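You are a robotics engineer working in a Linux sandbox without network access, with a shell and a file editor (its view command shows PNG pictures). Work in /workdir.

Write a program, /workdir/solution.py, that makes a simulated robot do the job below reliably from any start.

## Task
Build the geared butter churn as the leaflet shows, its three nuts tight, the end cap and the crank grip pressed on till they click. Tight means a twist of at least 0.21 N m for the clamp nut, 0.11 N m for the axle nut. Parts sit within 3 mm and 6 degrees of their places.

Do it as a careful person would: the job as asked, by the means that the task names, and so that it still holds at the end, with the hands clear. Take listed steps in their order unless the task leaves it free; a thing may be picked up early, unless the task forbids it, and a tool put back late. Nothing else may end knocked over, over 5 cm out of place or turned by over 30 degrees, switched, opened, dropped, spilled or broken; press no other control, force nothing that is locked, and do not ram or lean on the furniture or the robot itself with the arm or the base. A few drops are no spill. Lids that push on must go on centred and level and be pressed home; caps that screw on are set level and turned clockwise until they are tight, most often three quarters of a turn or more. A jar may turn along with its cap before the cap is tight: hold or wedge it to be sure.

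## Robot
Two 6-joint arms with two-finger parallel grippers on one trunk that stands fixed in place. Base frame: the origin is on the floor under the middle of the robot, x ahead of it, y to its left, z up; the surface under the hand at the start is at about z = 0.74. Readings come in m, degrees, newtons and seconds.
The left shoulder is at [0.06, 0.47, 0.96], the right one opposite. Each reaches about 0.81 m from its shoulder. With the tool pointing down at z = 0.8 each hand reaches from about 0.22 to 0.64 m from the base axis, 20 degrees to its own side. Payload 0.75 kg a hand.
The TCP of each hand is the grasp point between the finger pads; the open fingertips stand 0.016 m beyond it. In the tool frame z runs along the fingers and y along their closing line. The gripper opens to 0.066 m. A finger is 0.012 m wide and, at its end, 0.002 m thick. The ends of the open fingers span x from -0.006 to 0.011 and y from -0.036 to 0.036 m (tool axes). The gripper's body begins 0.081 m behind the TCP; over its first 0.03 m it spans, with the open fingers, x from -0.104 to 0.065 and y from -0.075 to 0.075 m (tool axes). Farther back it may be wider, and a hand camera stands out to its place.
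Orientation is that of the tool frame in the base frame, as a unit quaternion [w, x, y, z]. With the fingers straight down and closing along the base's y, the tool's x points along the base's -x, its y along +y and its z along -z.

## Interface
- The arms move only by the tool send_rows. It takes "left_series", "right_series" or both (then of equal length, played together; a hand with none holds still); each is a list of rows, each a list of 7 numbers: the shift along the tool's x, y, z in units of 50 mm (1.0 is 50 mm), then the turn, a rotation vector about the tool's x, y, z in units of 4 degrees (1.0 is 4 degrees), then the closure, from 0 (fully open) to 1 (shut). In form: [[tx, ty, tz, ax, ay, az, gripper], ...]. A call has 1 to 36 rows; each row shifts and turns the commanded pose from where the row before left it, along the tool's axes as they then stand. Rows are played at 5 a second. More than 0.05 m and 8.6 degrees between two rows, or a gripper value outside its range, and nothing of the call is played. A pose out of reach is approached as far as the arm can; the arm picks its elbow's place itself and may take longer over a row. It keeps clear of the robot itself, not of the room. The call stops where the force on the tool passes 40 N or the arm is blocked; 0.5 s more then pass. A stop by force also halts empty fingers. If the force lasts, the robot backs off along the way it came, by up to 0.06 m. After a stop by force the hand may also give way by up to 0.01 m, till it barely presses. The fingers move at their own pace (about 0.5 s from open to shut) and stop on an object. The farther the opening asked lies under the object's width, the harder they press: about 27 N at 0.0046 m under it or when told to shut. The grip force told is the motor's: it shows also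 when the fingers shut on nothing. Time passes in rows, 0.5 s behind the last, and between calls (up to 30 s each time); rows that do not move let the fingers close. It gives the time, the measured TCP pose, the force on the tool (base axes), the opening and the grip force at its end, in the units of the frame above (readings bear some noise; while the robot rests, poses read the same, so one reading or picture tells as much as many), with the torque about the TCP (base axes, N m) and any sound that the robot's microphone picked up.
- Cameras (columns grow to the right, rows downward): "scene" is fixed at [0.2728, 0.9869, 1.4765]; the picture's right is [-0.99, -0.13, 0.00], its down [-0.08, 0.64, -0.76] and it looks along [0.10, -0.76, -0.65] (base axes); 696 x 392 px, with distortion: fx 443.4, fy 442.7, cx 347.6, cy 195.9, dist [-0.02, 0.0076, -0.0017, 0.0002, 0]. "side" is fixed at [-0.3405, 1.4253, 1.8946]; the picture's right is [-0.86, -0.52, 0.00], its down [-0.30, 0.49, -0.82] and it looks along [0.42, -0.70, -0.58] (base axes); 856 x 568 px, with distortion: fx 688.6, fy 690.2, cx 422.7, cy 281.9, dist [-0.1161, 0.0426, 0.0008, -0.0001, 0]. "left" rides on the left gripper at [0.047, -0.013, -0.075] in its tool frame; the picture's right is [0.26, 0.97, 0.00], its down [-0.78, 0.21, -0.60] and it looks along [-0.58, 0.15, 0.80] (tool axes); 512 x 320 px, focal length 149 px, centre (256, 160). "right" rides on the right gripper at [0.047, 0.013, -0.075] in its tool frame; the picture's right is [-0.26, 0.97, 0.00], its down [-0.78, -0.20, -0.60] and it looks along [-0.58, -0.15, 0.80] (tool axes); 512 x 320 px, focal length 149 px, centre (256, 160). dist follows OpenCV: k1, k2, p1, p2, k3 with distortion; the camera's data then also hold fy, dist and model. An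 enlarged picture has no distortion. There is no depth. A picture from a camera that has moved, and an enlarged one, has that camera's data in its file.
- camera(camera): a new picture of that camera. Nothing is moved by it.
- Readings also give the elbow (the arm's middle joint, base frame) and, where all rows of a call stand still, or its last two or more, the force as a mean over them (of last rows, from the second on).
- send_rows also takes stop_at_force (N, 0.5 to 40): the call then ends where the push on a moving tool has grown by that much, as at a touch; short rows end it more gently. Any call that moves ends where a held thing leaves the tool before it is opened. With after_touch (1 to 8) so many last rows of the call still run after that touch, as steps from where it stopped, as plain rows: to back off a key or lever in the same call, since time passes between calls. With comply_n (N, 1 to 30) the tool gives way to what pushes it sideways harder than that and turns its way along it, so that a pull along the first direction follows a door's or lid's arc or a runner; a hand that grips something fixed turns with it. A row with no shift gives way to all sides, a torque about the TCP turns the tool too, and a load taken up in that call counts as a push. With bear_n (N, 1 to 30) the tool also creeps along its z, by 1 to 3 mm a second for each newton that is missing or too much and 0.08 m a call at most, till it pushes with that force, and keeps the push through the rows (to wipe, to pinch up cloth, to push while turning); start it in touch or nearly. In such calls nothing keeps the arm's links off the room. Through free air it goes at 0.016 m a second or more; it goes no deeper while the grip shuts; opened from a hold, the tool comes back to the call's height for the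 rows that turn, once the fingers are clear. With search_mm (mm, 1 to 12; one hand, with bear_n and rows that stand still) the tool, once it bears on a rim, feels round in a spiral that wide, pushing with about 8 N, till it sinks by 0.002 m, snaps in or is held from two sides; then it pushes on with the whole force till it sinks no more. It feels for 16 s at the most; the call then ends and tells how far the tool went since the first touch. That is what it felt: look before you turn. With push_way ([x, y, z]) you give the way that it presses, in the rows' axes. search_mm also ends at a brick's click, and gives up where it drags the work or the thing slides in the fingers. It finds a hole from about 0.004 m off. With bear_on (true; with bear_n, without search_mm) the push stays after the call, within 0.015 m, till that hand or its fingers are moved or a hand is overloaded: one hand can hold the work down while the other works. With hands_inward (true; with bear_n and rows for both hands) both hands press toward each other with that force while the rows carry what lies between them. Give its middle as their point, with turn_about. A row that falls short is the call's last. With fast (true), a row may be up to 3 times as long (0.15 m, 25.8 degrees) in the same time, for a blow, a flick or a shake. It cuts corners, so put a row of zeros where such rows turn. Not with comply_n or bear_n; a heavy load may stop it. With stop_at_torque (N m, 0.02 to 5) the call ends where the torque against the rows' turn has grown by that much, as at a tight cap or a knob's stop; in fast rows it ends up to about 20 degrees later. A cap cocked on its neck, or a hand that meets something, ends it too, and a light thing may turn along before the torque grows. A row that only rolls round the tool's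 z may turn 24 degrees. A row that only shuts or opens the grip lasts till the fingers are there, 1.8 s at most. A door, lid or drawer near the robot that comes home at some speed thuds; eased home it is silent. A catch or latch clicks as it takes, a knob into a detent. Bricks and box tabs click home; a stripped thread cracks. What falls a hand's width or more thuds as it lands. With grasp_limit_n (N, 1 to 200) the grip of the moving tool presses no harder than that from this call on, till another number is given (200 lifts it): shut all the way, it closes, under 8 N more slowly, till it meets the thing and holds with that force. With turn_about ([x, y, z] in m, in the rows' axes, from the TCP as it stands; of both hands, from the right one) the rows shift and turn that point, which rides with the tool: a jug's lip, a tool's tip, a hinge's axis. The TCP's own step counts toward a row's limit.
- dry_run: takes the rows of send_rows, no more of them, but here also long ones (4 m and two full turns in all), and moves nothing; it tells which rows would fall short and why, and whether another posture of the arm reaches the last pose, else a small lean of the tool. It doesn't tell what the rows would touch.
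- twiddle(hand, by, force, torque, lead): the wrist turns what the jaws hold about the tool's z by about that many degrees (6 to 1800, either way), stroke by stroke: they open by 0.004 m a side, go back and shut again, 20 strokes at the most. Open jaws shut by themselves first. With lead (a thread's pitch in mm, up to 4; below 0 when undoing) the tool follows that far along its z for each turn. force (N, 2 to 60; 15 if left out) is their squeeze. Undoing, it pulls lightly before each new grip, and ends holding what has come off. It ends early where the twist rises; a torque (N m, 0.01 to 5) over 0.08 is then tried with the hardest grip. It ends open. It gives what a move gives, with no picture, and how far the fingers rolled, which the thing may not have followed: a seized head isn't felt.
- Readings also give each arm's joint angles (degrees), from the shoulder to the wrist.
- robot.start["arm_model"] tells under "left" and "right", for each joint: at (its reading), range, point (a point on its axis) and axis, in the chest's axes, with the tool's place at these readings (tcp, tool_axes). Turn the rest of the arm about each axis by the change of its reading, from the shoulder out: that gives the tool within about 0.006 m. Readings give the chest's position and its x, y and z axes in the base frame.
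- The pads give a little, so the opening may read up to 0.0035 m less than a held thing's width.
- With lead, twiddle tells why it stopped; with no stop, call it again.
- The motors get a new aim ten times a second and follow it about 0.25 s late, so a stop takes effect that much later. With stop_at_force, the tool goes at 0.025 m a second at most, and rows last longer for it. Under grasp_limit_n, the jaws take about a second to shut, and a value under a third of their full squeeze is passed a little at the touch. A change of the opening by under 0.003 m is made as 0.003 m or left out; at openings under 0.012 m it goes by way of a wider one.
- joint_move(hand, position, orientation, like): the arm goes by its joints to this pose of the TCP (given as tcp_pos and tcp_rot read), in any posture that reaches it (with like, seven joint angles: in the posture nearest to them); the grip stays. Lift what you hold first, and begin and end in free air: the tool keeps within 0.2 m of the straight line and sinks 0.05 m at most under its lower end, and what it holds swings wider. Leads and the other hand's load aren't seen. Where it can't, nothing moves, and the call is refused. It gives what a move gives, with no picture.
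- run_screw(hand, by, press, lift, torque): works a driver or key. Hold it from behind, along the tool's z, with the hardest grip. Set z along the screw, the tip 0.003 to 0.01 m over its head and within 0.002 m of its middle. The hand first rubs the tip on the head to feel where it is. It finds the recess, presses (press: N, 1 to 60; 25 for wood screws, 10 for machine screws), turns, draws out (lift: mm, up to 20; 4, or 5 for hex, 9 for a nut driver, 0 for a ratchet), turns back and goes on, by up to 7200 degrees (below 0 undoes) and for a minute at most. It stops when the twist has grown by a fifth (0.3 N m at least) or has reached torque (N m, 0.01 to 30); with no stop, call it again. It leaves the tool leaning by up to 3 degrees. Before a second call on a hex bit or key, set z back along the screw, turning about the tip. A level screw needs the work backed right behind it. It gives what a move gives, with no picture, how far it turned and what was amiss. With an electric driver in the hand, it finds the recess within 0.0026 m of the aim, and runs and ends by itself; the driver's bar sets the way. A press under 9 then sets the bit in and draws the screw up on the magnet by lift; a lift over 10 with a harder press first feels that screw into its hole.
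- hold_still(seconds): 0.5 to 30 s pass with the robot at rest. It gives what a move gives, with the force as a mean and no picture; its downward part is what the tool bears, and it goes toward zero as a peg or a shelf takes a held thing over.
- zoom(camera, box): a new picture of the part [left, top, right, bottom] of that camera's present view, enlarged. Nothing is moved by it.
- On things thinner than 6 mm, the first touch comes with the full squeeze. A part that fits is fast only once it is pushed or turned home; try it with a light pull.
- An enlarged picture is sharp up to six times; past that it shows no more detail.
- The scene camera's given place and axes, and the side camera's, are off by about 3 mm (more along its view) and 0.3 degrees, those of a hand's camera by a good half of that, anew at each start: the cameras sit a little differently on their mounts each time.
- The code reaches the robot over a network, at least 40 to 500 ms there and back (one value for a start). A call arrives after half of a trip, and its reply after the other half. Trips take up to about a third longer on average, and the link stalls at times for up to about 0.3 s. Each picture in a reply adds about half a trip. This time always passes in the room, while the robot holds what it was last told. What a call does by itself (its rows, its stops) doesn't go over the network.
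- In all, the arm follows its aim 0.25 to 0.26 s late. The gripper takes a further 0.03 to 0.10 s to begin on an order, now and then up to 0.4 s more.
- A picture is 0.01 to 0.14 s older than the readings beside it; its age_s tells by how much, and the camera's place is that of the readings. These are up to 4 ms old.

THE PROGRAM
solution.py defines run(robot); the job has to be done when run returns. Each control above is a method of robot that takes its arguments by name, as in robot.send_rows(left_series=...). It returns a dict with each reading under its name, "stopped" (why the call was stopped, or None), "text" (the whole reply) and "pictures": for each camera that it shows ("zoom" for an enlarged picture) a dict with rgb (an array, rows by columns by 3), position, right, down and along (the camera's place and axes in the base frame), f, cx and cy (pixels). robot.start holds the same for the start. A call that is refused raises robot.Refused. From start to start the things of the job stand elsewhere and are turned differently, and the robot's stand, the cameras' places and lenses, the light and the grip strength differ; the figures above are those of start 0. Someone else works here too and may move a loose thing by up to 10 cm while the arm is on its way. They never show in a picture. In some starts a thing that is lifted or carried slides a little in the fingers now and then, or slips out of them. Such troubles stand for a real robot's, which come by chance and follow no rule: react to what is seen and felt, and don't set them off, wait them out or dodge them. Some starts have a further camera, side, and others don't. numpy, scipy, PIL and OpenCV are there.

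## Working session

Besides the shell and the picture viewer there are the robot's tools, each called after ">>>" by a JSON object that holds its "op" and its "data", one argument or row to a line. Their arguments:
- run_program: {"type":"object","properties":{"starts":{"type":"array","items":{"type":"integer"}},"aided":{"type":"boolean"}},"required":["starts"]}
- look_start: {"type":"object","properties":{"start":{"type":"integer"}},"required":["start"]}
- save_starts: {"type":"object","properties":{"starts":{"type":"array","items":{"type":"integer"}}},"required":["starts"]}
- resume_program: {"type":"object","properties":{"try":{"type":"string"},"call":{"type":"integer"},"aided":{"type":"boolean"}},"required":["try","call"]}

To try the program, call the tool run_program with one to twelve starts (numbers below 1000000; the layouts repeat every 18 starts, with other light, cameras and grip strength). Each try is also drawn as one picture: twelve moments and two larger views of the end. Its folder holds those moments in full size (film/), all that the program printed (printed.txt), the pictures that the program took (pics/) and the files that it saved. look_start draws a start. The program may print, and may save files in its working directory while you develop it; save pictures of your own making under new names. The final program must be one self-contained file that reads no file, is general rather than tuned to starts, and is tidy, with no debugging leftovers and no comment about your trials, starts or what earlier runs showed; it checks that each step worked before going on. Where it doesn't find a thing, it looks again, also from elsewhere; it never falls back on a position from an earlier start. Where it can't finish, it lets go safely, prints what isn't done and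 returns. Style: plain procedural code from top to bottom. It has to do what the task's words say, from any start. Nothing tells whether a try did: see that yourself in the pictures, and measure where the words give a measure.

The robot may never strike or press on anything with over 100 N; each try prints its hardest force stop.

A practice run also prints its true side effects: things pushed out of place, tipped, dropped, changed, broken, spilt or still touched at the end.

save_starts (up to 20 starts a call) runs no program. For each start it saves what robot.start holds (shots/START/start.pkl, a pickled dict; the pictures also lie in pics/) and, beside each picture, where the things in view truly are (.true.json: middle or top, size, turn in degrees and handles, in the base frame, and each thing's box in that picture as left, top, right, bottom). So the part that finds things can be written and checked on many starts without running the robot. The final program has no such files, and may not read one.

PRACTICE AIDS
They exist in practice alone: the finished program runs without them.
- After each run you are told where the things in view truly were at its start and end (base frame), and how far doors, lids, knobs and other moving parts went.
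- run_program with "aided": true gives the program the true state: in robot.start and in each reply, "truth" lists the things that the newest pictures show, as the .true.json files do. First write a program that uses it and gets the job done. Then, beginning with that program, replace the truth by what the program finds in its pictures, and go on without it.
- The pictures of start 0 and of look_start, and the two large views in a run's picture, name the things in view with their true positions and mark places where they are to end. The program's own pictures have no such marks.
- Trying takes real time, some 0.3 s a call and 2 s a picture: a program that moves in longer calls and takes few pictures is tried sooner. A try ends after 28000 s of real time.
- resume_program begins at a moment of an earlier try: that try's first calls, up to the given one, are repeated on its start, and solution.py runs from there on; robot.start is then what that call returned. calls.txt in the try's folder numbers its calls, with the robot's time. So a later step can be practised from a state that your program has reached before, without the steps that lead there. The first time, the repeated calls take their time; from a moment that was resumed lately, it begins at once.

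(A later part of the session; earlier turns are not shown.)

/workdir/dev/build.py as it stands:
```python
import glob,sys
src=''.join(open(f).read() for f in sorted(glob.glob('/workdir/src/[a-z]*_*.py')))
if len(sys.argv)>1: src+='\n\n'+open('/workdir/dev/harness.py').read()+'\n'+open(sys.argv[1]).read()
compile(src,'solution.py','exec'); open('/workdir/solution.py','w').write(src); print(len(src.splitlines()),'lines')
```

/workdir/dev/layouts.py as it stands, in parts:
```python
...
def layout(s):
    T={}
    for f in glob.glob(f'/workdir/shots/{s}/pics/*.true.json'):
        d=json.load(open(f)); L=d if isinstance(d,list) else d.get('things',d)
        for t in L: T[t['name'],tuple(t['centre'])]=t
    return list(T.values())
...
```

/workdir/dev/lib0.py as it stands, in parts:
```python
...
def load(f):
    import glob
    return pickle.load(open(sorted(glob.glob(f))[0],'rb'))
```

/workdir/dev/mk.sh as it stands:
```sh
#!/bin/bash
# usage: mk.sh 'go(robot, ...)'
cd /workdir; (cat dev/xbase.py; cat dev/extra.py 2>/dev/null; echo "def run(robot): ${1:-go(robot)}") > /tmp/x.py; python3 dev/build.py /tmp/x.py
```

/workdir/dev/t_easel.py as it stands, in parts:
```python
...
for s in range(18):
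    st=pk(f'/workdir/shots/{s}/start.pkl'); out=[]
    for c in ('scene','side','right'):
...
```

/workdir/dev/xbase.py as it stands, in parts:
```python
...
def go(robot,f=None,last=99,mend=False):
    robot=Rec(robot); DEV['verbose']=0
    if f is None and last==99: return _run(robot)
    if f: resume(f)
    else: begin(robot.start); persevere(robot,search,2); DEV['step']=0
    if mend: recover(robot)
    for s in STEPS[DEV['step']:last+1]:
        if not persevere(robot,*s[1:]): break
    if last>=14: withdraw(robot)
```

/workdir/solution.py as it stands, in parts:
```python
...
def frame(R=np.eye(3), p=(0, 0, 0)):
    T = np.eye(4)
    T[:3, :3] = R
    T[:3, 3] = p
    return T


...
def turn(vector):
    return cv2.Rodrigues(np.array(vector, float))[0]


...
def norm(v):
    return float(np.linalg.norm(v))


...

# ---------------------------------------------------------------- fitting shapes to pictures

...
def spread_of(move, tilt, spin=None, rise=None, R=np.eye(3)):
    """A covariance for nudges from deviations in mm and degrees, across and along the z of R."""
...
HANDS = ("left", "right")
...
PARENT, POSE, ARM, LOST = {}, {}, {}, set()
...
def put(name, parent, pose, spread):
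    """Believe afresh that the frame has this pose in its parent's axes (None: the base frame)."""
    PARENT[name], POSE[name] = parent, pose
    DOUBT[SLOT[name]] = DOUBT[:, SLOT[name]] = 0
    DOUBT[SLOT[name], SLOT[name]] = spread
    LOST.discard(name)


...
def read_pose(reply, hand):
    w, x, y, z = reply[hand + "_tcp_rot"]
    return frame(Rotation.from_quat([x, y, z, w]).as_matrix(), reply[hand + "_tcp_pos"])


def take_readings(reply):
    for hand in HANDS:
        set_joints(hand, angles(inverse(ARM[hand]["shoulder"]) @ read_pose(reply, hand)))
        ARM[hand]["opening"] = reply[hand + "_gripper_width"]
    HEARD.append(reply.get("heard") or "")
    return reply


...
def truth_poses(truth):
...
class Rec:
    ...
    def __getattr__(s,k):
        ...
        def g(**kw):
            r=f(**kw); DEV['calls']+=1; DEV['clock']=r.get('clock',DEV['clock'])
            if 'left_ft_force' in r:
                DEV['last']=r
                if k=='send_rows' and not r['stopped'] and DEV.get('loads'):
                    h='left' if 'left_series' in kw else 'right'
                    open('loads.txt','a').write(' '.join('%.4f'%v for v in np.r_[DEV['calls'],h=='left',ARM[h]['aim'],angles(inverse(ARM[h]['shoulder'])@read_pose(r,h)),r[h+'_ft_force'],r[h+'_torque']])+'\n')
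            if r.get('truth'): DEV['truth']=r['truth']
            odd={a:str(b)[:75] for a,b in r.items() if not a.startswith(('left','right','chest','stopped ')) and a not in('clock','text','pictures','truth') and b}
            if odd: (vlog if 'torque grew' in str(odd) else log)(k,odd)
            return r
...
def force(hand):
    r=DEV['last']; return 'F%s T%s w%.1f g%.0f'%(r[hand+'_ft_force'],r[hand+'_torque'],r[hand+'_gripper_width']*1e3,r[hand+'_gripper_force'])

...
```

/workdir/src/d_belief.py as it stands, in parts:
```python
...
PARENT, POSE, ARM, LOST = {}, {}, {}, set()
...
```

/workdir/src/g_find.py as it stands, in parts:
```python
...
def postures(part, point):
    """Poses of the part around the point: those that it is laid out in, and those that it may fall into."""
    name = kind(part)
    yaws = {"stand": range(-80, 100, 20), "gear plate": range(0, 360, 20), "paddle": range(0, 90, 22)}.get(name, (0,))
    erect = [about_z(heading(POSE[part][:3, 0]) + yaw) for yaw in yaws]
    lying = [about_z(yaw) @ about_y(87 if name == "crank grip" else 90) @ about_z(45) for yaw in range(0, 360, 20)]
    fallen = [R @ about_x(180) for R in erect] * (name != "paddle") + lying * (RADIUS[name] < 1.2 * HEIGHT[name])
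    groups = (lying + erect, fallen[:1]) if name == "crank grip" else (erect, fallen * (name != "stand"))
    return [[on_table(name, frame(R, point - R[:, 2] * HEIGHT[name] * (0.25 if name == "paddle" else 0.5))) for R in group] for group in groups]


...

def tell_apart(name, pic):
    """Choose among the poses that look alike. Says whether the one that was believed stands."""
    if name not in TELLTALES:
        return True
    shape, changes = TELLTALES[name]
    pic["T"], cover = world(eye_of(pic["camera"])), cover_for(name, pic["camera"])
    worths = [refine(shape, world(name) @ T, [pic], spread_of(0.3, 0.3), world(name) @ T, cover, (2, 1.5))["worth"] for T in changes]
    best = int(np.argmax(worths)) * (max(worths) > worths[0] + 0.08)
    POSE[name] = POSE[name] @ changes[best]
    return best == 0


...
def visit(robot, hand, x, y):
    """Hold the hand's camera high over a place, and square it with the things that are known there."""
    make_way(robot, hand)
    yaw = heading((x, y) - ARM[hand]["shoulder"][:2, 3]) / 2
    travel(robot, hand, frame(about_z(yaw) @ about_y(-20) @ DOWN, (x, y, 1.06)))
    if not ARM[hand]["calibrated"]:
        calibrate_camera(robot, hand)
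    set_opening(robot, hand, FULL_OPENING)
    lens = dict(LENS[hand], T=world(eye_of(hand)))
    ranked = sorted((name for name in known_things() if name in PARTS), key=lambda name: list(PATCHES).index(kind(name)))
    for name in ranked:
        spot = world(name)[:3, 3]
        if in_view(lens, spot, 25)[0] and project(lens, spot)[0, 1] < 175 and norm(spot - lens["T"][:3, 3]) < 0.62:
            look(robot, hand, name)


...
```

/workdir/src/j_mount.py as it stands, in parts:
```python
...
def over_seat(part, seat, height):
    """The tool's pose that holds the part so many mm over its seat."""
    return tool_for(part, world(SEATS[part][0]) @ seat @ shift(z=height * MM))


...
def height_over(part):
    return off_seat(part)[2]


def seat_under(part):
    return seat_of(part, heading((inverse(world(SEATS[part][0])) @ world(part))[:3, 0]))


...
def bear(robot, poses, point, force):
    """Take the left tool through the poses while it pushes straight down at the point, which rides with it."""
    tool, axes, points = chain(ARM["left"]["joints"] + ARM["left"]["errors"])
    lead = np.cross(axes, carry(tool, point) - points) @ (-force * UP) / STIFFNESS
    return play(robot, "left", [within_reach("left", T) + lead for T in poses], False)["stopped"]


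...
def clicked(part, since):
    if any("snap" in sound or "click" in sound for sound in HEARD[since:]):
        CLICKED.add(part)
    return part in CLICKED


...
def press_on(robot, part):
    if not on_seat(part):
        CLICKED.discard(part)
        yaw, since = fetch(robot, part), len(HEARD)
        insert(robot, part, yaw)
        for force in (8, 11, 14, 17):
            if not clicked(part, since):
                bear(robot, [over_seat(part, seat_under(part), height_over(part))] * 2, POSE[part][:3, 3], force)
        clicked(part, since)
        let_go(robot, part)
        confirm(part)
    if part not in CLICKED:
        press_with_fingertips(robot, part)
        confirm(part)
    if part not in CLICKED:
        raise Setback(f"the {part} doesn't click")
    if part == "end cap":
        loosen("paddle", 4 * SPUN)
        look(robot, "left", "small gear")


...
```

```bash
cd /workdir; sed -i 's/lying \* (RADIUS\[name\] < 1.2 \* HEIGHT\[name\])/lying * bool(RADIUS[name] < 1.2 * HEIGHT[name])/' src/g_find.py
cat > dev/lint.py <<'E'
import symtable,builtins,ast,re,sys
src=open('/workdir/solution.py').read(); top=symtable.symtable(src,'s','exec')
defined={s.get_name() for s in top.get_symbols() if s.is_assigned() or s.is_imported() or s.is_namespace()}|set(dir(builtins)); used=set()
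def walk(t):
    for s in t.get_symbols():
        if s.is_global() and s.is_referenced():
            used.add(s.get_name())
            if s.get_name() not in defined: print('UNDEFINED',s.get_name(),'in',t.get_name())
    for c in t.get_children(): walk(c)
walk(top)
if len(sys.argv)>1:
    print('unused',sorted(n for n in defined-set(dir(builtins))-used if not top.lookup(n).is_referenced()))
    print('long',[(k+1,len(l)) for k,l in enumerate(src.splitlines()) if len(l)>140])
E
cat > dev/fake.py <<'E'
# kinematic stand-in that only exercises the code paths
import sys,os,pickle,json,glob,numpy as np,cv2
os.makedirs('/tmp/fake',exist_ok=True); os.chdir('/tmp/fake')
G={}; exec(compile(open('/workdir/solution.py').read(),'/workdir/solution.py','exec'),G); globals().update({k:v for k,v in G.items() if k!='__builtins__'})
s=int(sys.argv[1]); st=pickle.load(open(f'/workdir/shots/{s}/start.pkl','rb')); T={}
for f in glob.glob(f'/workdir/shots/{s}/pics/*.true.json'):
    for t in json.load(open(f))['things']: T[t['name'],tuple(t['centre'])]=t
class R:
    class Refused(Exception): pass
    start=dict(st,truth=list(T.values())); P={h:read_pose(st,h) for h in HANDS}; W={h:0.066 for h in HANDS}; clock=0
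    def camera(s,camera): return {'pictures':{camera:st['pictures'][camera]}}
    def zoom(s,camera,box):
        p=st['pictures'][camera]; h,w=p['rgb'].shape[:2]; k=w/(box[2]-box[0]); s.clock+=0.3
        return {'pictures':{'zoom':dict(p,rgb=cv2.warpAffine(p['rgb'],np.array([[k,0,-k*box[0]+(k-1)/2],[0,k,-k*box[1]+(k-1)/2]]),(w,h),flags=cv2.INTER_CUBIC),f=p['f']*k,fy=p.get('fy',p['f'])*k,cx=(p['cx']-box[0])*k,cy=(p['cy']-box[1])*k)}}
    def send_rows(s,**kw):
        r={'stopped':None}
        for h in HANDS:
            for row in kw.get(h+'_series',[]):
                assert norm(row[:3])<=1.0 and (norm(row[3:6])<=2.15 or norm(row[:5])==0 and abs(row[5])<=6),row
                s.P[h]=s.P[h]@frame(turn(np.radians(np.array(row[3:6])*4)),np.array(row[:3])*0.05); s.W[h]=max(0.066*(1-row[6]),0.0075); s.clock+=0.2
            q=Rotation.from_matrix(s.P[h][:3,:3]).as_quat()
            r.update({h+'_tcp_pos':s.P[h][:3,3].tolist(),h+'_tcp_rot':[q[3],*q[:3]],h+'_gripper_width':s.W[h],h+'_ft_force':[0,0,0],h+'_torque':[0,0,0.4*(s.W[h]<0.01)],h+'_gripper_force':0})
        s.clock+=0.7; r['clock']=s.clock
        if sys._getframe(3).f_code.co_name=='bear' and np.random.rand()<0.15: r['heard']='snap'
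        return r
G['look']=lambda *a,**k:True; G['tell_apart']=lambda *a:True; G['calibrate_camera']=lambda *a:0
_scan=G['scan']
def scan(robot,c):
    if c not in HANDS and R.clock==0 and len(sys.argv)>2: return _scan(robot,c)
    for n,P in truth_poses(R.start['truth']).items():
        if n in LOST: put(n,None,P,spread_of(1,1))
G['scan']=scan
G['go'](R())
E
dev/mk.sh; python3 dev/lint.py; time python3 dev/fake.py 1 scan 2>&1 | cut -c1-200 | tail -70; grep identify /tmp/fake/v.txt | cut -c1-200
```

```text
2167 lines
[268 277s] seated paddle [0. 0. 0.] 0.0 deg  err [-143. -138.   20.] yaw 46/60 tilt 0/0
[268 277s] STEP 3 seal ring real 99
[285 299s] took left seal ring tilt 1 in hand [-8.1 -1.1 -8.6 -0.2 -1.6  0.1] w7.5
[298 317s] lower seal ring from 8.0 [ 1.8  0.8 -1.8 -0.  -0.   0. ] F[0, 0, 0] T[0, 0, 0.4] w7.5 g0
[301 321s] seated seal ring [ 0.  0. -0.] 0.0 deg  err [136.  60. 116.] yaw -95/-112 tilt 0/0
[301 321s] STEP 4 gear plate real 100
[323 353s] took right gear plate tilt 30 in hand [ 1.1  2.6  7.  -0.5  0.2  0.1] w7.5
[333 369s] set down gear plate [-2.1  3.9  0.   0.  -0.   0.5] [298. 124.] err [-252.  287.    1.] yaw -82/-63 tilt 0/0
[355 404s] took left gear plate tilt 2 in hand [ 5.5 -6.5  8.8  0.8  1.3  0.1] w7.5
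[372 435s] lower gear plate from 19.0 [-0.9  0.3  0.9  0.1 -0.3  0. ] F[0, 0, 0] T[0, 0, 0.4] w7.5 g0
[375 439s] seated gear plate [ 0.  0. -0.] 0.0 deg  err [-60. 460. 121.] yaw 105/-63 tilt 0/0
[375 439s] STEP 5 clamp nut 1 2.5 real 101
[396 468s] took left clamp nut 1 tilt 2 in hand [ 7.5 -3.4 10.6  0.1  1.5  0.6] w7.5
[409 488s] lower clamp nut 1 from 13.0 [-2.2  2.7  8.8  0.4  0.5  0.2] F[0, 0, 0] T[0, 0, 0.4] w7.5 g0
[412 492s] seated clamp nut 1 [-0.  0.  8.] 0.0 deg  err [ 97.  91. 142.] yaw 25/13 tilt 0/0
[462 568s] run down clamp nut 1 2.8
[464 571s] STEP 6 clamp nut 2 1.2 real 101
[485 600s] took left clamp nut 2 tilt 2 in hand [ 7.6 -2.6 11.7 -0.1  1.5  0.1] w7.5
[498 621s] send_rows {'heard': 'snap'}
[498 621s] lower clamp nut 2 from 13.0 [-3.2  2.1  8.4  0.2  0.5  0.2] F[0, 0, 0] T[0, 0, 0.4] w7.5 g0
[501 624s] seated clamp nut 2 [-0.  0.  8.] 0.0 deg  err [ 60. 231. 142.] yaw -135/13 tilt 0/0
[569 728s] run down clamp nut 2 1.2
[571 731s] STEP 7 clamp nut 1 real 102
[627 819s] run down clamp nut 1 -2.4
0 0 0 0 0 0 0 0 0 40 40 [651 845s] seated clamp nut 1 [-0.   0.  -2.4] 0.0 deg  err [ 97.  91. 132.] yaw 25/13 tilt 0/0
[651 845s] STEP 8 clamp nut 2 real 102
[693 910s] run down clamp nut 2 -2.5
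0 0 0 0 0 0 0 0 0 40 40 [717 935s] seated clamp nut 2 [-0.   0.  -2.5] 0.0 deg  err [ 60. 231. 132.] yaw -135/13 tilt 0/0
[717 935s] STEP 9 bush real 102
[734 956s] took left bush tilt 1 in hand [-0.4 -0.1  5.5 -0.   0.4  0.2] w7.5
[755 984s] lower bush from 43.0 [-0.6  0.8  0.1  0.4 -0.4  0.2] F[0, 0, 0] T[0, 0, 0.4] w7.5 g0
[758 988s] seated bush [0. 0. 0.] 0.0 deg  err [ -23. -160.  128.] yaw 145/180 tilt 0/0
[758 988s] STEP 10 small gear real 102
[780 1018s] took right small gear tilt 10 in hand [ 0.4  2.  -4.2 -0.1 -0.4 -0.1] w7.5
[797 1041s] set down small gear [ 1.5 -0.3  0.  -0.   0.  -0. ] [342.  40.] err [-54. 361.   0.] yaw 1/-39 tilt 0/0
[819 1076s] took left small gear tilt 2 in hand [ 7.6 -3.2 11.   0.1  1.5  0.1] w7.5
[832 1096s] send_rows {'heard': 'snap'}
[838 1105s] lower small gear from 27.0 [-0.1 -0.9 -2.9 -0.2  0.2 -0.3] F[0, 0, 0] T[0, 0, 0.4] w7.5 g0
[841 1109s] seated small gear [0. 0. 0.] 0.0 deg  err [111. 621. 144.] yaw 45/-39 tilt 0/0
[841 1109s] STEP 11 end cap real 103
[862 1135s] took left end cap tilt 2 in hand [ 7.7 -0.4 10.8  0.2  1.5  0.3] w7.5
[876 1156s] lower end cap from 7.0 [-0.7  0.1  0.5 -0.4 -0.1 -0.2] F[0, 0, 0] T[0, 0, 0.4] w7.5 g0
[877 1157s]   bear 8 z 924.4 F[0, 0, 0] T[0, 0, 0.4] w7.5 g0
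[878 1159s] send_rows {'heard': 'snap'}
[878 1159s]   bear 11 z 908.3 F[0, 0, 0] T[0, 0, 0.4] w7.5 g0
[881 1163s] seated end cap [0. 0. 0.] 0.0 deg  err [-28. -77. 164.] yaw 45/42 tilt 0/0
[881 1163s] STEP 12 large gear real 103
[894 1181s] took left large gear tilt 10 in hand [-4.  -1.7 -7.9  0.7 -0.7 -0.2] w7.5
[915 1212s] lower large gear from 40.0 [-1.5  1.2 -5.2 -0.1  0.5  0.2] F[0, 0, 0] T[0, 0, 0.4] w7.5 g0
[918 1216s] seated large gear [ 0. -0.  0.] 0.0 deg  err [110. 349. 144.] yaw 112/109 tilt 0/0
[918 1216s] STEP 13 axle nut real 103
[940 1246s] took right axle nut tilt 1 in hand [-0.4  2.7  5.6 -0.   0.4 -0.1] w7.5
[957 1269s] set down axle nut [ 1.4 -0.3  0.   0.  -0.   0. ] [321.  20.] err [-186.  328.    0.] yaw 105/65 tilt 0/0
[979 1304s] took left axle nut tilt 2 in hand [ 7.6 -3.  11.2  0.   1.5  0.1] w7.5
[992 1324s] send_rows {'heard': 'snap'}
[992 1324s] lower axle nut from 11.7 [-2.9  2.3  7.3  0.4  0.4  0.1] F[0, 0, 0] T[0, 0, 0.4] w7.5 g0
[995 1328s] seated axle nut [ 0. -0.  7.] 0.0 deg  err [-49. 595. 179.] yaw 145/65 tilt 0/0
[1108 1503s] run down axle nut -2.5
0 0 0 0 0 0 0 0 0 40 [1131 1527s] seated axle nut [ 0.  -0.  -2.5] 0.0 deg  err [-49. 595. 170.] yaw 145/65 tilt 0/0
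[1131 1527s] STEP 14 crank grip real 104
[1153 1559s] took right crank grip tilt 44 in hand [-7.7 -5.8 -1.9  0.8 -0.6 -1.4] w7.5
[1163 1577s] set down crank grip [-1.3  3.6  0.  -0.   0.   0.4] [339.  44.] err [-62. 469.  13.] yaw -49/51 tilt 0/87
[1185 1612s] took left crank grip tilt 2 in hand [ 7.5 -3.7 11.   0.2  1.5  0.6] w7.5
[1201 1636s] lower crank grip from 18.0 [ 0.  -0.5 -2.9  0.3 -0.1 -0.2] F[0, 0, 0] T[0, 0, 0.4] w7.5 g0
[1202 1637s]   bear 8 z 935.3 F[0, 0, 0] T[0, 0, 0.4] w7.5 g0
[1203 1638s]   bear 11 z 921.6 F[0, 0, 0] T[0, 0, 0.4] w7.5 g0
[1204 1640s]   bear 14 z 905.0 F[0, 0, 0] T[0, 0, 0.4] w7.5 g0
[1205 1641s] send_rows {'heard': 'snap'}
[1205 1641s]   bear 17 z 885.9 F[0, 0, 0] T[0, 0, 0.4] w7.5 g0
[1208 1645s] seated crank grip [0. 0. 0.] 0.0 deg  err [ 33. 702. 165.] yaw 31/51 tilt 0/87
[2 0s] identify scene stand [564.  54.] False  46 20 13 13 15 14 11 46 46
[3 0s] identify scene stand [ 552. -162.] False  8 9 7 7 7 7 6 9 7
[4 0s] identify scene stand [567. 132.] False  18 48 48 21 14 14 14 14 13
[5 0s] identify scene gear plate [ 549. -165.] False  9 19 19 13 14 28 28 28 14 13 18 18 15 37 36 37 37 14 9 11 12 9 11 15 14 15 10 12 12 12 5 7 16 14 16 10
[6 0s] identify scene gear plate [564.  27.] False  7 12 7 11 5 14 14 14 13 14 7 7 15 11 12 13 9 14 7 7 5 5 6 10 8 8 6 8 6 7 4 7 7 10 7 8
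[7 0s] identify scene gear plate [567. 120.] False  7 6 9 13 13 12 7 6 6 10 6 6 8 10 10 7 8 7 17 16 15 13 13 15 18 19 18 17 17 15 16 18 16 16 16 15
[8 0s] identify scene gear plate [ 549. -228.] False  13 36 36 36 8 7 16 10 5 4 28 28 15 14 6 8 9 18 5 2 4 3 3 3 4 5 6 6 6 5 5 3 2 5 5 6
[9 0s] identify scene seal ring [366. 240.] False  41 23
[10 0s] identify scene seal ring [360. -81.] False  7 3
[11 0s] identify scene large gear [345. -60.] False  18 4
[12 0s] identify scene large gear [339. 213.] False  3 2
[13 0s] identify scene paddle [648. 438.] False  27 7 26 26 26 4 3 4 3 8 4 3 3 8 4 3 4 5 4 3 3 3 7
[14 0s] identify scene paddle [ 408. -390.] False  1 2 3 2 3 2 3 4 6 3 3 6 4 2 3 1 4 4 2 4 3 3 2
[15 0s] identify scene paddle [ 828. -627.] False  5 4 9 10 4 14 16 6 6 7 5 4 11 12 19 12 5 6 5 5 7 8 14
[16 0s] identify scene paddle [ 390. -618.] False  4 5 6 8 5 11 9 9 3 3 4 5 8 11 11 6 5 4 4 4 6 12 13
[17 0s] identify scene bush [525. 459.] False  41 35 17 17 20 22 19 17 12 22 17 14 15 21 15 14 17 16 19 16
[18 0s] identify scene end cap [531. 375.] False  39 39 26 31 35 32 33 27 27 28 37 27 28 35 34 34 23 30 33 34
[19 0s] identify scene end cap [321. 237.] False  9 6 12 12 13 5 20 17 6 3 2 2 15 9 7 9 18 6 5 8
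[20 0s] identify scene end cap [411. 255.] False  12 11 17 12 11 12 14 24 22 8 12 17 14 10 13 17 23 13 8 11
[21 0s] identify scene end cap [345. 198.] False  10 9 10 7 12 3 4 6 8 12 18 10 7 11 14 8 0 6 14 16
[22 0s] identify scene clamp nut 1 [408.  54.] False  31 27 16 24 29 30 25 30 18 12 12 17 22 27 30 25 27 24 13 12
[23 0s] identify scene clamp nut 1 [429. 144.] False  16 12 11 20 22 23 14 15 12 11 6 9 12 8 25 20 16 15 12 12
[24 0s] identify scene clamp nut 1 [ 405. -411.] False  14 10 14 16 4 6 15 19 24 18 11 9 14 14 10 9 15 22 23 14
[25 0s] identify scene clamp nut 1 [624. 444.] False  12 13 21 9 23 25 24 11 16 27 13 10 10 19 21 21 13 8 13 19
[26 0s] identify scene clamp nut 2 [408.  54.] False  31 27 16 24 29 30 25 30 18 12 12 17 22 27 30 25 27 24 13 12
[27 0s] identify scene clamp nut 2 [429. 144.] False  16 12 11 20 22 23 14 15 12 11 6 9 12 8 25 20 16 15 12 12
[28 0s] identify scene clamp nut 2 [ 405. -411.] False  14 10 14 16 4 6 15 19 24 18 11 9 14 14 10 9 15 22 23 14
[29 0s] identify scene clamp nut 2 [624. 444.] False  12 13 21 9 23 25 24 11 16 27 13 10 10 19 21 21 13 8 13 19
[30 0s] identify scene crank grip [ 390. -432.] False  8 12 28 24 20 10 15 14 9 11 12 42 42 16 14 14 6 7 10 11
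[31 0s] identify scene crank grip [ 405. -408.] False  3 10 29 24 19 3 12 9 4 12 5 39 40 38 13 6 8 4 15 10
[32 0s] identify scene crank grip [618. 444.] False  18 6 9 12 18 8 6 26 15 19 4 13 17 17 4 12 26 26 12 14
[33 0s] identify scene crank grip [669. 414.] False  12 11 19 14 16 13 10 22 21 15 8 11 17 17 10 10 19 21 21 16
[34 0s] identify scene axle nut [ 504. -309.] False  25 25 25 25 23 32 30 28 23 22 19 23 19 18 30 29 24 21 17 22
[35 0s] identify scene axle nut [681. 450.] False  8 8 7 6 9 15 13 2 2 13 17 8 5 11 12 10 5 4 9 15
[36 0s] identify scene axle nut [ 603. -123.] False  20 17 22 17 16 18 17 19 19 10 9 15 8 20 22 19 18 18 19 20
[37 0s] identify scene axle nut [525. -87.] False  21 20 14 15 19 21 22 20 15 16 14 16 18 15 19 21 20 17 15 18
[38 0s] identify scene small gear [ 510. -285.] False  8 11 12 8 6 7 9 5 8 9 10 9 9 8 7 8 9 9 10 14
[39 0s] identify scene small gear [690. 453.] False  5 5 12 4 1 6 7 7 4 7 6 6 5 1 8 8 3 3 8 12
[40 0s] identify scene small gear [552. 270.] False  0 3 2 2 1 1 3 2 2 1 3 2 1 1 0 0 0 0 2 5
[41 0s] identify scene small gear [771. -12.] False  4 6 7 6 5 3 6 5 6 6 6 5 5 4 5 4 4 4 6 6
[42 0s] identify scene jar [546. 261.] False  27 22 8 8 14 14 13 8 9 8 9 8 8 15 18 18 11 9 6 9
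[43 0s] identify scene jar [ 345. -501.] False  6 8 9 8 6 7 10 7 5 6 11 10 9 6 7 7 10 7 7 9
[44 0s] identify scene jar [339.  87.] False  4 5 6 5 5 4 11 11 2 3 3 5 6 5 12 10 15 4 5 5
[45 0s] identify scene jar [342. 147.] False  11 13 6 6 12 12 11 11 8 14 8 6 6 9 9 13 9 8 9 6
[47 0s] identify side stand [570. 111.] False  6 7 8 9 30 30 16 5 7
[48 0s] identify side stand [ 564. -177.] False  5 5 5 5 7 7 7 6 6
[49 0s] identify side gear plate [573. 123.] False  5 7 3 5 6 5 5 5 5 8 7 4 4 6 8 6 5 6 6 7 4 4 6 8 5 5 5 7 6 3 5 6 7 6 5 7
[50 0s] identify side gear plate [ 567. -174.] False  15 5 6 24 24 24 8 12 12 12 5 7 18 20 19 9 14 15 12 5 5 17 16 16 3 5 5 11 5 5 16 15 17 5 12 12
[51 0s] identify side gear plate [510. 126.] False  5 6 4 5 4 4 5 2 4 4 5 4 4 3 4 5 5 3 6 8 3 5 5 6 5 4 3 6 4 5 6 4 4 4 3 3
[52 0s] identify side gear plate [ 561. -237.] False  4 3 3 3 3 3 3 7 7 5 4 4 2 4 3 2 6 5 4 5 5 3 3 8 6 6 6 3 3 2 4 3 3 6 7 7
[53 0s] identify side seal ring [375. 243.] False  34 16
[54 0s] identify side large gear [330. -33.] False  2 2
[55 0s] identify side large gear [411. 222.] False  4 4
[56 0s] identify side paddle [660. 438.] False  27 16 28 27 27 11 4 4 6 5 4 12 10 10 12 4 5 7 6 3 4 8 10
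[57 0s] identify side paddle [ 390. -420.] False  3 1 2 3 3 1 1 3 3 2 2 1 4 2 0 2 4 4 2 1 1 3 1
[58 0s] identify side paddle [639. 396.] False  18 11 17 28 22 6 2 6 5 5 3 10 13 10 14 2 4 3 5 2 10 9 12
[59 0s] identify side paddle [672. 483.] False  26 22 17 26 22 10 2 4 4 5 4 11 11 5 6 4 3 7 8 2 7 12 12
[60 0s] identify side end cap [540. 381.] False  27 25 24 18 23 23 29 24 19 35 36 23 15 22 24 28 25 19 29 32
[61 0s] identify side end cap [387. 198.] False  8 12 16 16 6 9 5 13 11 4 3 17 16 6 9 6 12 8 5 8
[62 0s] identify side end cap [411. 213.] False  16 15 10 7 17 15 15 12 19 19 19 7 8 18 12 15 10 14 15 5
[63 0s] identify side end cap [327. 243.] False  10 9 12 13 11 13 11 15 10 8 11 14 12 8 14 14 14 10 8 9
[64 0s] identify side clamp nut 1 [432. 141.] False  23 21 15 18 20 28 23 16 17 16 23 17 21 23 28 26 17 18 17 20
[65 0s] identify side clamp nut 1 [411.  57.] False  22 21 10 11 11 12 13 11 16 18 21 17 10 20 20 9 13 22 21 16
[66 0s] identify side clamp nut 1 [ 399. -429.] False  10 9 7 5 9 12 7 8 11 10 8 5 7 7 9 6 3 9 14 14
[67 0s] identify side clamp nut 1 [678. 489.] False  8 12 32 11 7 10 11 11 11 18 18 12 11 11 10 8 13 9 20 32
[68 0s] identify side clamp nut 2 [432. 141.] False  23 21 15 18 20 28 23 16 17 16 23 17 21 23 28 26 17 18 17 20
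[69 0s] identify side clamp nut 2 [411.  57.] False  22 21 10 11 11 12 13 11 16 18 21 17 10 20 20 9 13 22 21 16
[70 0s] identify side clamp nut 2 [ 399. -429.] False  10 9 7 5 9 12 7 8 11 10 8 5 7 7 9 6 3 9 14 14
[71 0s] identify side clamp nut 2 [678. 489.] False  8 12 32 11 7 10 11 11 11 18 18 12 11 11 10 8 13 9 20 32
[72 0s] identify side crank grip [ 402. -426.] False  5 17 16 16 19 4 9 10 12 9 11 44 44 24 10 11 10 10 22 24
[73 0s] identify side crank grip [411.  57.] False  9 15 16 11 18 15 16 14 15 18 13 13 11 11 9 9 10 14 12 13
[74 0s] identify side crank grip [651. 507.] False  9 7 11 19 24 8 8 17 15 8 5 14 10 13 4 12 16 14 8 10
[75 0s] identify side crank grip [429. 135.] False  17 11 17 25 16 16 15 22 19 12 11 14 26 19 13 11 19 20 28 25
[76 0s] identify side axle nut [ 507. -309.] False  23 22 14 11 14 20 16 15 15 22 16 17 17 17 20 16 16 14 19 16
[77 0s] identify side axle nut [324. 393.] False  14 13 10 12 19 15 15 16 15 16 10 8 8 20 21 17 16 17 16 14
[78 0s] identify side axle nut [651. 411.] False  9 10 6 8 9 13 9 8 12 14 15 13 4 10 9 14 9 11 13 12
[79 0s] identify side axle nut [ 456. -183.] False  12 11 15 16 11 8 10 13 9 14 20 19 19 13 5 15 16 12 11 13
[80 0s] identify side small gear [588. 408.] False  5 5 3 4 5 6 9 2 4 3 3 4 2 2 4 3 6 6 1 6
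[81 0s] identify side small gear [660. 408.] False  8 6 6 6 6 9 8 7 7 14 9 11 6 6 10 8 6 7 11 11
[82 0s] identify side small gear [438. 126.] False  8 9 8 7 9 8 10 8 8 12 11 11 6 5 5 7 5 8 9 13
[83 0s] identify side small gear [588. 261.] False  1 2 1 1 1 1 1 1 1 2 1 1 1 1 2 1 1 1 1 1
[84 0s] identify side jar [537. 222.] False  11 9 8 7 7 8 7 9 6 12 11 8 5 6 7 7 4 5 14 9
[85 0s] identify side jar [ 336. -516.] False  4 4 5 5 2 8 4 8 2 3 3 4 6 11 2 8 6 2 6 4
[86 0s] identify side jar [564. 285.] False  11 7 5 5 5 7 7 7 6 5 6 4 4 6 8 7 5 6 6 8
[87 0s] identify side jar [315.  93.] False  5 7 7 6 4 3 6 5 4 4 5 6 6 4 4 9 8 3 5 5
real	1m48.633s
user	3m20.059s
sys	0m2.277s
```

```bash
cd /workdir; python3 - <<'E'
p='/workdir/src/j_mount.py'; s=open(p).read()
s=s.replace('''        for force in (8, 11, 14, 17):
            if not clicked(part, since):
                bear(robot, [over_seat(part, seat_under(part), height_over(part))] * 2, POSE[part][:3, 3], force)
''','''        for force in (8, 11, 14, 17):
            if not clicked(part, since) and height_over(part) > -2:
                bear(robot, [over_seat(part, seat_under(part), 0)] * 2, POSE[part][:3, 3], force)
''')
open(p,'w').write(s)
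E
dev/mk.sh 'go(robot,last=-1)'
```

```text
2167 lines
```

>>> {"op": "run_program", "data": {
  "starts": [19,20,21],
  "aided": true
}}

```text
start 19: the program ran to its end; ended at 42 s after 50 calls; force stops 0; side effects: none; picture: runs/032_start19/film.png
truly, at the start (base frame, m): churn stand middle [0.568, 0.074, 0.814], turned -91.0 degrees; churn jar middle [0.543, 0.241, 0.795], turned -84.0 degrees; churn paddle middle [0.65, 0.438, 0.816], turned 60.0 degrees; seal ring middle [0.371, 0.239, 0.746], turned -112.0 degrees; gear plate middle [0.559, -0.162, 0.771], turned -63.0 degrees; shaft bush middle [0.53, 0.46, 0.748], turned 180.0 degrees; small gear middle [0.396, -0.321, 0.749], turned -39.0 degrees; large gear middle [0.348, -0.062, 0.754], turned 109.0 degrees; clamp nut middle [0.429, 0.139, 0.748], turned 13.0 degrees; clamp nut middle [0.411, 0.051, 0.748], turned -166.0 degrees; axle nut middle [0.507, -0.308, 0.748], turned 65.0 degrees; end cap middle [0.535, 0.377, 0.747], turned 42.0 degrees; crank grip middle [0.401, -0.425, 0.751], turned 51.0 degrees
truly, at the end (base frame, m): churn stand middle [0.568, 0.074, 0.814], turned -91.0 degrees; churn jar middle [0.543, 0.241, 0.795], turned -84.0 degrees; churn paddle middle [0.65, 0.438, 0.816], turned 60.0 degrees; seal ring middle [0.371, 0.239, 0.746], turned -112.0 degrees; gear plate middle [0.559, -0.162, 0.771], turned -63.0 degrees; shaft bush middle [0.53, 0.46, 0.748], turned 180.0 degrees; small gear middle [0.396, -0.321, 0.749], turned -39.0 degrees; large gear middle [0.348, -0.062, 0.754], turned 109.0 degrees; clamp nut middle [0.429, 0.139, 0.748], turned 13.0 degrees; clamp nut middle [0.411, 0.051, 0.748], turned -166.0 degrees; axle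 nut middle [0.507, -0.308, 0.748], turned 65.0 degrees; end cap middle [0.535, 0.377, 0.747], turned 42.0 degrees; crank grip middle [0.401, -0.425, 0.751], turned 51.0 degrees
[15 0s] scan scene missing []
[33 26s] scan left missing []
[50 40s] scan right missing []
[50 40s] surveyed []

start 20: the program ran to its end; ended at 43 s after 54 calls; force stops 0; side effects: none; picture: runs/032_start20/film.png
truly, at the start (base frame, m): churn stand middle [0.444, 0.188, 0.814], turned 86.0 degrees; churn jar middle [0.66, 0.293, 0.795], turned -86.0 degrees; churn paddle middle [0.386, 0.534, 0.816], turned -48.0 degrees; seal ring middle [0.41, 0.393, 0.746], turned -87.0 degrees; gear plate middle [0.46, -0.035, 0.771], turned -99.0 degrees; shaft bush middle [0.316, 0.158, 0.748], turned 41.0 degrees; small gear middle [0.311, 0.082, 0.749], turned -93.0 degrees; large gear middle [0.287, -0.061, 0.754], turned -178.0 degrees; clamp nut middle [0.566, 0.047, 0.748], turned -6.0 degrees; clamp nut middle [0.624, 0.118, 0.748], turned -112.0 degrees; axle nut middle [0.458, -0.25, 0.748], turned 89.0 degrees; end cap middle [0.606, 0.443, 0.747], turned 135.0 degrees; crank grip middle [0.475, -0.192, 0.751], turned 78.0 degrees
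truly, at the end (base frame, m): churn stand middle [0.444, 0.188, 0.814], turned 86.0 degrees; churn jar middle [0.66, 0.293, 0.795], turned -86.0 degrees; churn paddle middle [0.386, 0.534, 0.816], turned -48.0 degrees; seal ring middle [0.41, 0.393, 0.746], turned -87.0 degrees; gear plate middle [0.46, -0.035, 0.771], turned -99.0 degrees; shaft bush middle [0.316, 0.158, 0.748], turned 41.0 degrees; small gear middle [0.311, 0.082, 0.749], turned -93.0 degrees; large gear middle [0.287, -0.061, 0.754], turned -178.0 degrees; clamp nut middle [0.566, 0.047, 0.748], turned -6.0 degrees; clamp nut middle [0.624, 0.118, 0.748], turned -112.0 degrees; axle nut middle [0.458, -0.25, 0.748], turned 89.0 degrees; end cap middle [0.606, 0.443, 0.747], turned 135.0 degrees; crank grip middle [0.475, -0.192, 0.751], turned 78.0 degrees
[18 0s] scan scene missing ['paddle']
[20 0s] scan side missing []
[38 29s] scan left missing []
[54 42s] scan right missing []
[54 42s] surveyed []

start 21: the program ran to its end; ended at 74 s after 53 calls; force stops 0; side effects: none; picture: runs/032_start21/film.png
truly, at the start (base frame, m): churn stand middle [0.426, 0.159, 0.814], turned -91.0 degrees; churn jar middle [0.514, 0.381, 0.795], turned -151.0 degrees; churn paddle middle [0.551, 0.596, 0.816], turned 15.0 degrees; seal ring middle [0.328, 0.398, 0.746], turned 24.0 degrees; gear plate middle [0.505, -0.041, 0.771], turned -2.0 degrees; shaft bush middle [0.235, 0.243, 0.748], turned -166.0 degrees; small gear middle [0.302, -0.048, 0.749], turned 124.0 degrees; large gear middle [0.53, -0.249, 0.754], turned -78.0 degrees; clamp nut middle [0.324, 0.196, 0.748], turned -59.0 degrees; clamp nut middle [0.544, 0.157, 0.748], turned -35.0 degrees; axle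 nut middle [0.304, 0.141, 0.748], turned 174.0 degrees; end cap middle [0.352, 0.569, 0.747], turned -57.0 degrees; crank grip middle [0.286, -0.146, 0.751], turned 11.0 degrees
truly, at the end (base frame, m): churn stand middle [0.426, 0.159, 0.814], turned -91.0 degrees; churn jar middle [0.514, 0.381, 0.795], turned -151.0 degrees; churn paddle middle [0.551, 0.596, 0.816], turned 15.0 degrees; seal ring middle [0.328, 0.398, 0.746], turned 24.0 degrees; gear plate middle [0.505, -0.041, 0.771], turned -2.0 degrees; shaft bush middle [0.235, 0.243, 0.748], turned -166.0 degrees; small gear middle [0.302, -0.048, 0.749], turned 124.0 degrees; large gear middle [0.53, -0.249, 0.754], turned -78.0 degrees; clamp nut middle [0.324, 0.196, 0.748], turned -59.0 degrees; clamp nut middle [0.544, 0.157, 0.748], turned -35.0 degrees; axle nut middle [0.304, 0.141, 0.748], turned 174.0 degrees; end cap middle [0.352, 0.569, 0.747], turned -57.0 degrees; crank grip middle [0.286, -0.146, 0.751], turned 11.0 degrees
[18 0s] scan scene missing ['gear plate', 'small gear']
[22 0s] scan side missing []
[38 48s] scan left missing []
[53 69s] scan right missing []
[53 69s] surveyed []
```

```bash
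cd /workdir; grep -h "identify\| at " runs/*_start21/v.txt | cut -c1-170
```

```text
[2 0s] identify scene stand [429. 183.] err [ 8.  1. -3.] yaw -91/-91 tilt 0/0  71 34 26 26 13 25 17 25 71
[3 0s] identify scene gear plate [477. -81.] False  6 5 5 5 5 4 6 5 5 5 4 7 5 5 6 7 5 8 6 4 4 4 5 7 7 5 5 4 6 5 6 5 5 6 5 6
[4 0s] identify scene seal ring [333. 399.] err [ 4.  2. -0.] yaw -0/24 tilt 0/0  87
[5 0s] identify scene large gear [ 537. -243.] err [10.  2. -0.] yaw -78/-78 tilt 0/0  62 54
[6 0s] identify scene paddle [552. 600.] err [ 2.  6. -1.] yaw 15/15 tilt 0/0  66 66 65 17 66 6 6 7 10 11 7 8 18 18 8 7 8 13 13 5 6 14 16
[7 0s] identify scene bush [237. 246.] err [4. 3. 0.] yaw -1/-166 tilt 0/0  74
[8 0s] identify scene end cap [354. 573.] err [2. 4. 1.] yaw -0/-57 tilt 0/0  92
[9 0s] identify scene clamp nut 1 [327. 201.] err [5. 3. 0.] yaw -1/-59 tilt 0/0  75
[10 0s] identify scene clamp nut 2 [549. 165.] err [ 6.  5. -0.] yaw 2/-35 tilt 0/0  57 48 17 23 22 23 22 34 38 39 31 27 20 27 24 25 30 35 36 26
[11 0s] identify scene crank grip [ 294. -141.] err [ 7.  4. -0.] yaw -83/11 tilt 87/87  37 38 38 33 17 23 17 20 87 87 87 87 21 16 23 15 12 34 17
[12 0s] identify scene axle nut [ 384. -297.] False  18 15 39 45 21 20 19 19 16 18 18 35 32 32 17 20 21 12 20 18
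[13 0s] identify scene axle nut [309. 147.] err [5. 4. 0.] yaw 109/174 tilt 0/0  75
[14 0s] identify scene small gear [882.  81.] False  3 3 8 1 2 3 4 4 4 4 4 4 2 1 3 4 4 3 3 4
[15 0s] identify scene small gear [510. 417.] False  1 3 4 6 8 2 2 2 2 3 2 4 3 2 2 3 2 2 1 2
[16 0s] identify scene small gear [507. 375.] False  5 6 4 4 7 10 5 4 6 6 6 2 3 10 11 3 4 4 8 3
[17 0s] identify scene small gear [558. 402.] False  7 7 4 4 7 7 4 4 4 6 4 5 5 9 14 4 3 4 8 4
[18 0s] identify scene jar [504. 402.] err [3. 4. 0.] yaw 4/-151 tilt 0/0  66 46 9 12 14 15 8 13 28 26 10 8 17 19 11 8 16 31 31 17
[20 0s] identify side gear plate [507. -42.] err [-1.  3.  1.] yaw -2/-2 tilt 0/0  74 73 74 23 29 30 31 23 25 56 56 56 22 25 30 30 23 25
[21 0s] identify side small gear [588. 576.] False  3 6 10 7 3 3 19 12 7 7 3 11 11 4 3 11 28 7 6 2
[22 0s] identify side small gear [303. -42.] err [-2.  2.  0.] yaw 34/124 tilt 0/0  62 45 7 12 14 12 13 13 16 16 19 13 13 20 20 15 12 16 17 12
[53 69s]  at stand [433. 158.] err [ 7. -1. -3.] yaw -91/-91 tilt 0/0
[53 69s]  at jar [518. 383.] err [ 4.  2. -0.] yaw 4/-151 tilt 0/0
[53 69s]  at paddle [553. 597.] err [ 2.  1. -1.] yaw 15/15 tilt 0/0
[53 69s]  at seal ring [332. 398.] err [ 4. -0. -0.] yaw -0/24 tilt 0/0
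[53 69s]  at gear plate [513. -48.] err [9. 2. 0.] yaw -1/-2 tilt 0/0
[53 69s]  at clamp nut 1 [330. 195.] err [ 6. -1.  0.] yaw 0/-59 tilt 0/0
[53 69s]  at clamp nut 2 [551. 158.] err [7. 1. 0.] yaw 2/-35 tilt 0/0
[53 69s]  at bush [240. 241.] err [ 5. -2.  0.] yaw -1/-166 tilt 0/0
[53 69s]  at small gear [310. -49.] err [ 8. -1. -0.] yaw 34/124 tilt 0/0
[53 69s]  at end cap [354. 568.] err [ 2. -1.  0.] yaw 1/-57 tilt 0/0
[53 69s]  at large gear [ 540. -249.] err [10. -0. -0.] yaw -78/-78 tilt 0/0
[53 69s]  at axle nut [310. 140.] err [ 6. -1.  0.] yaw 109/174 tilt 0/0
[53 69s]  at crank grip [ 318. -143.] err [ 9. -1. -0.] yaw -83/11 tilt 87/87
```

```bash
cd /workdir; sed -i "s/robot=Rec(robot); DEV\['verbose'\]=0/robot=Rec(robot); DEV['verbose']=0; DEV['keep']=1/" dev/xbase.py; dev/mk.sh; df -h /workdir | tail -1
```

```text
2167 lines
/dev/vda        252G  2.9G   79G   4% /
```

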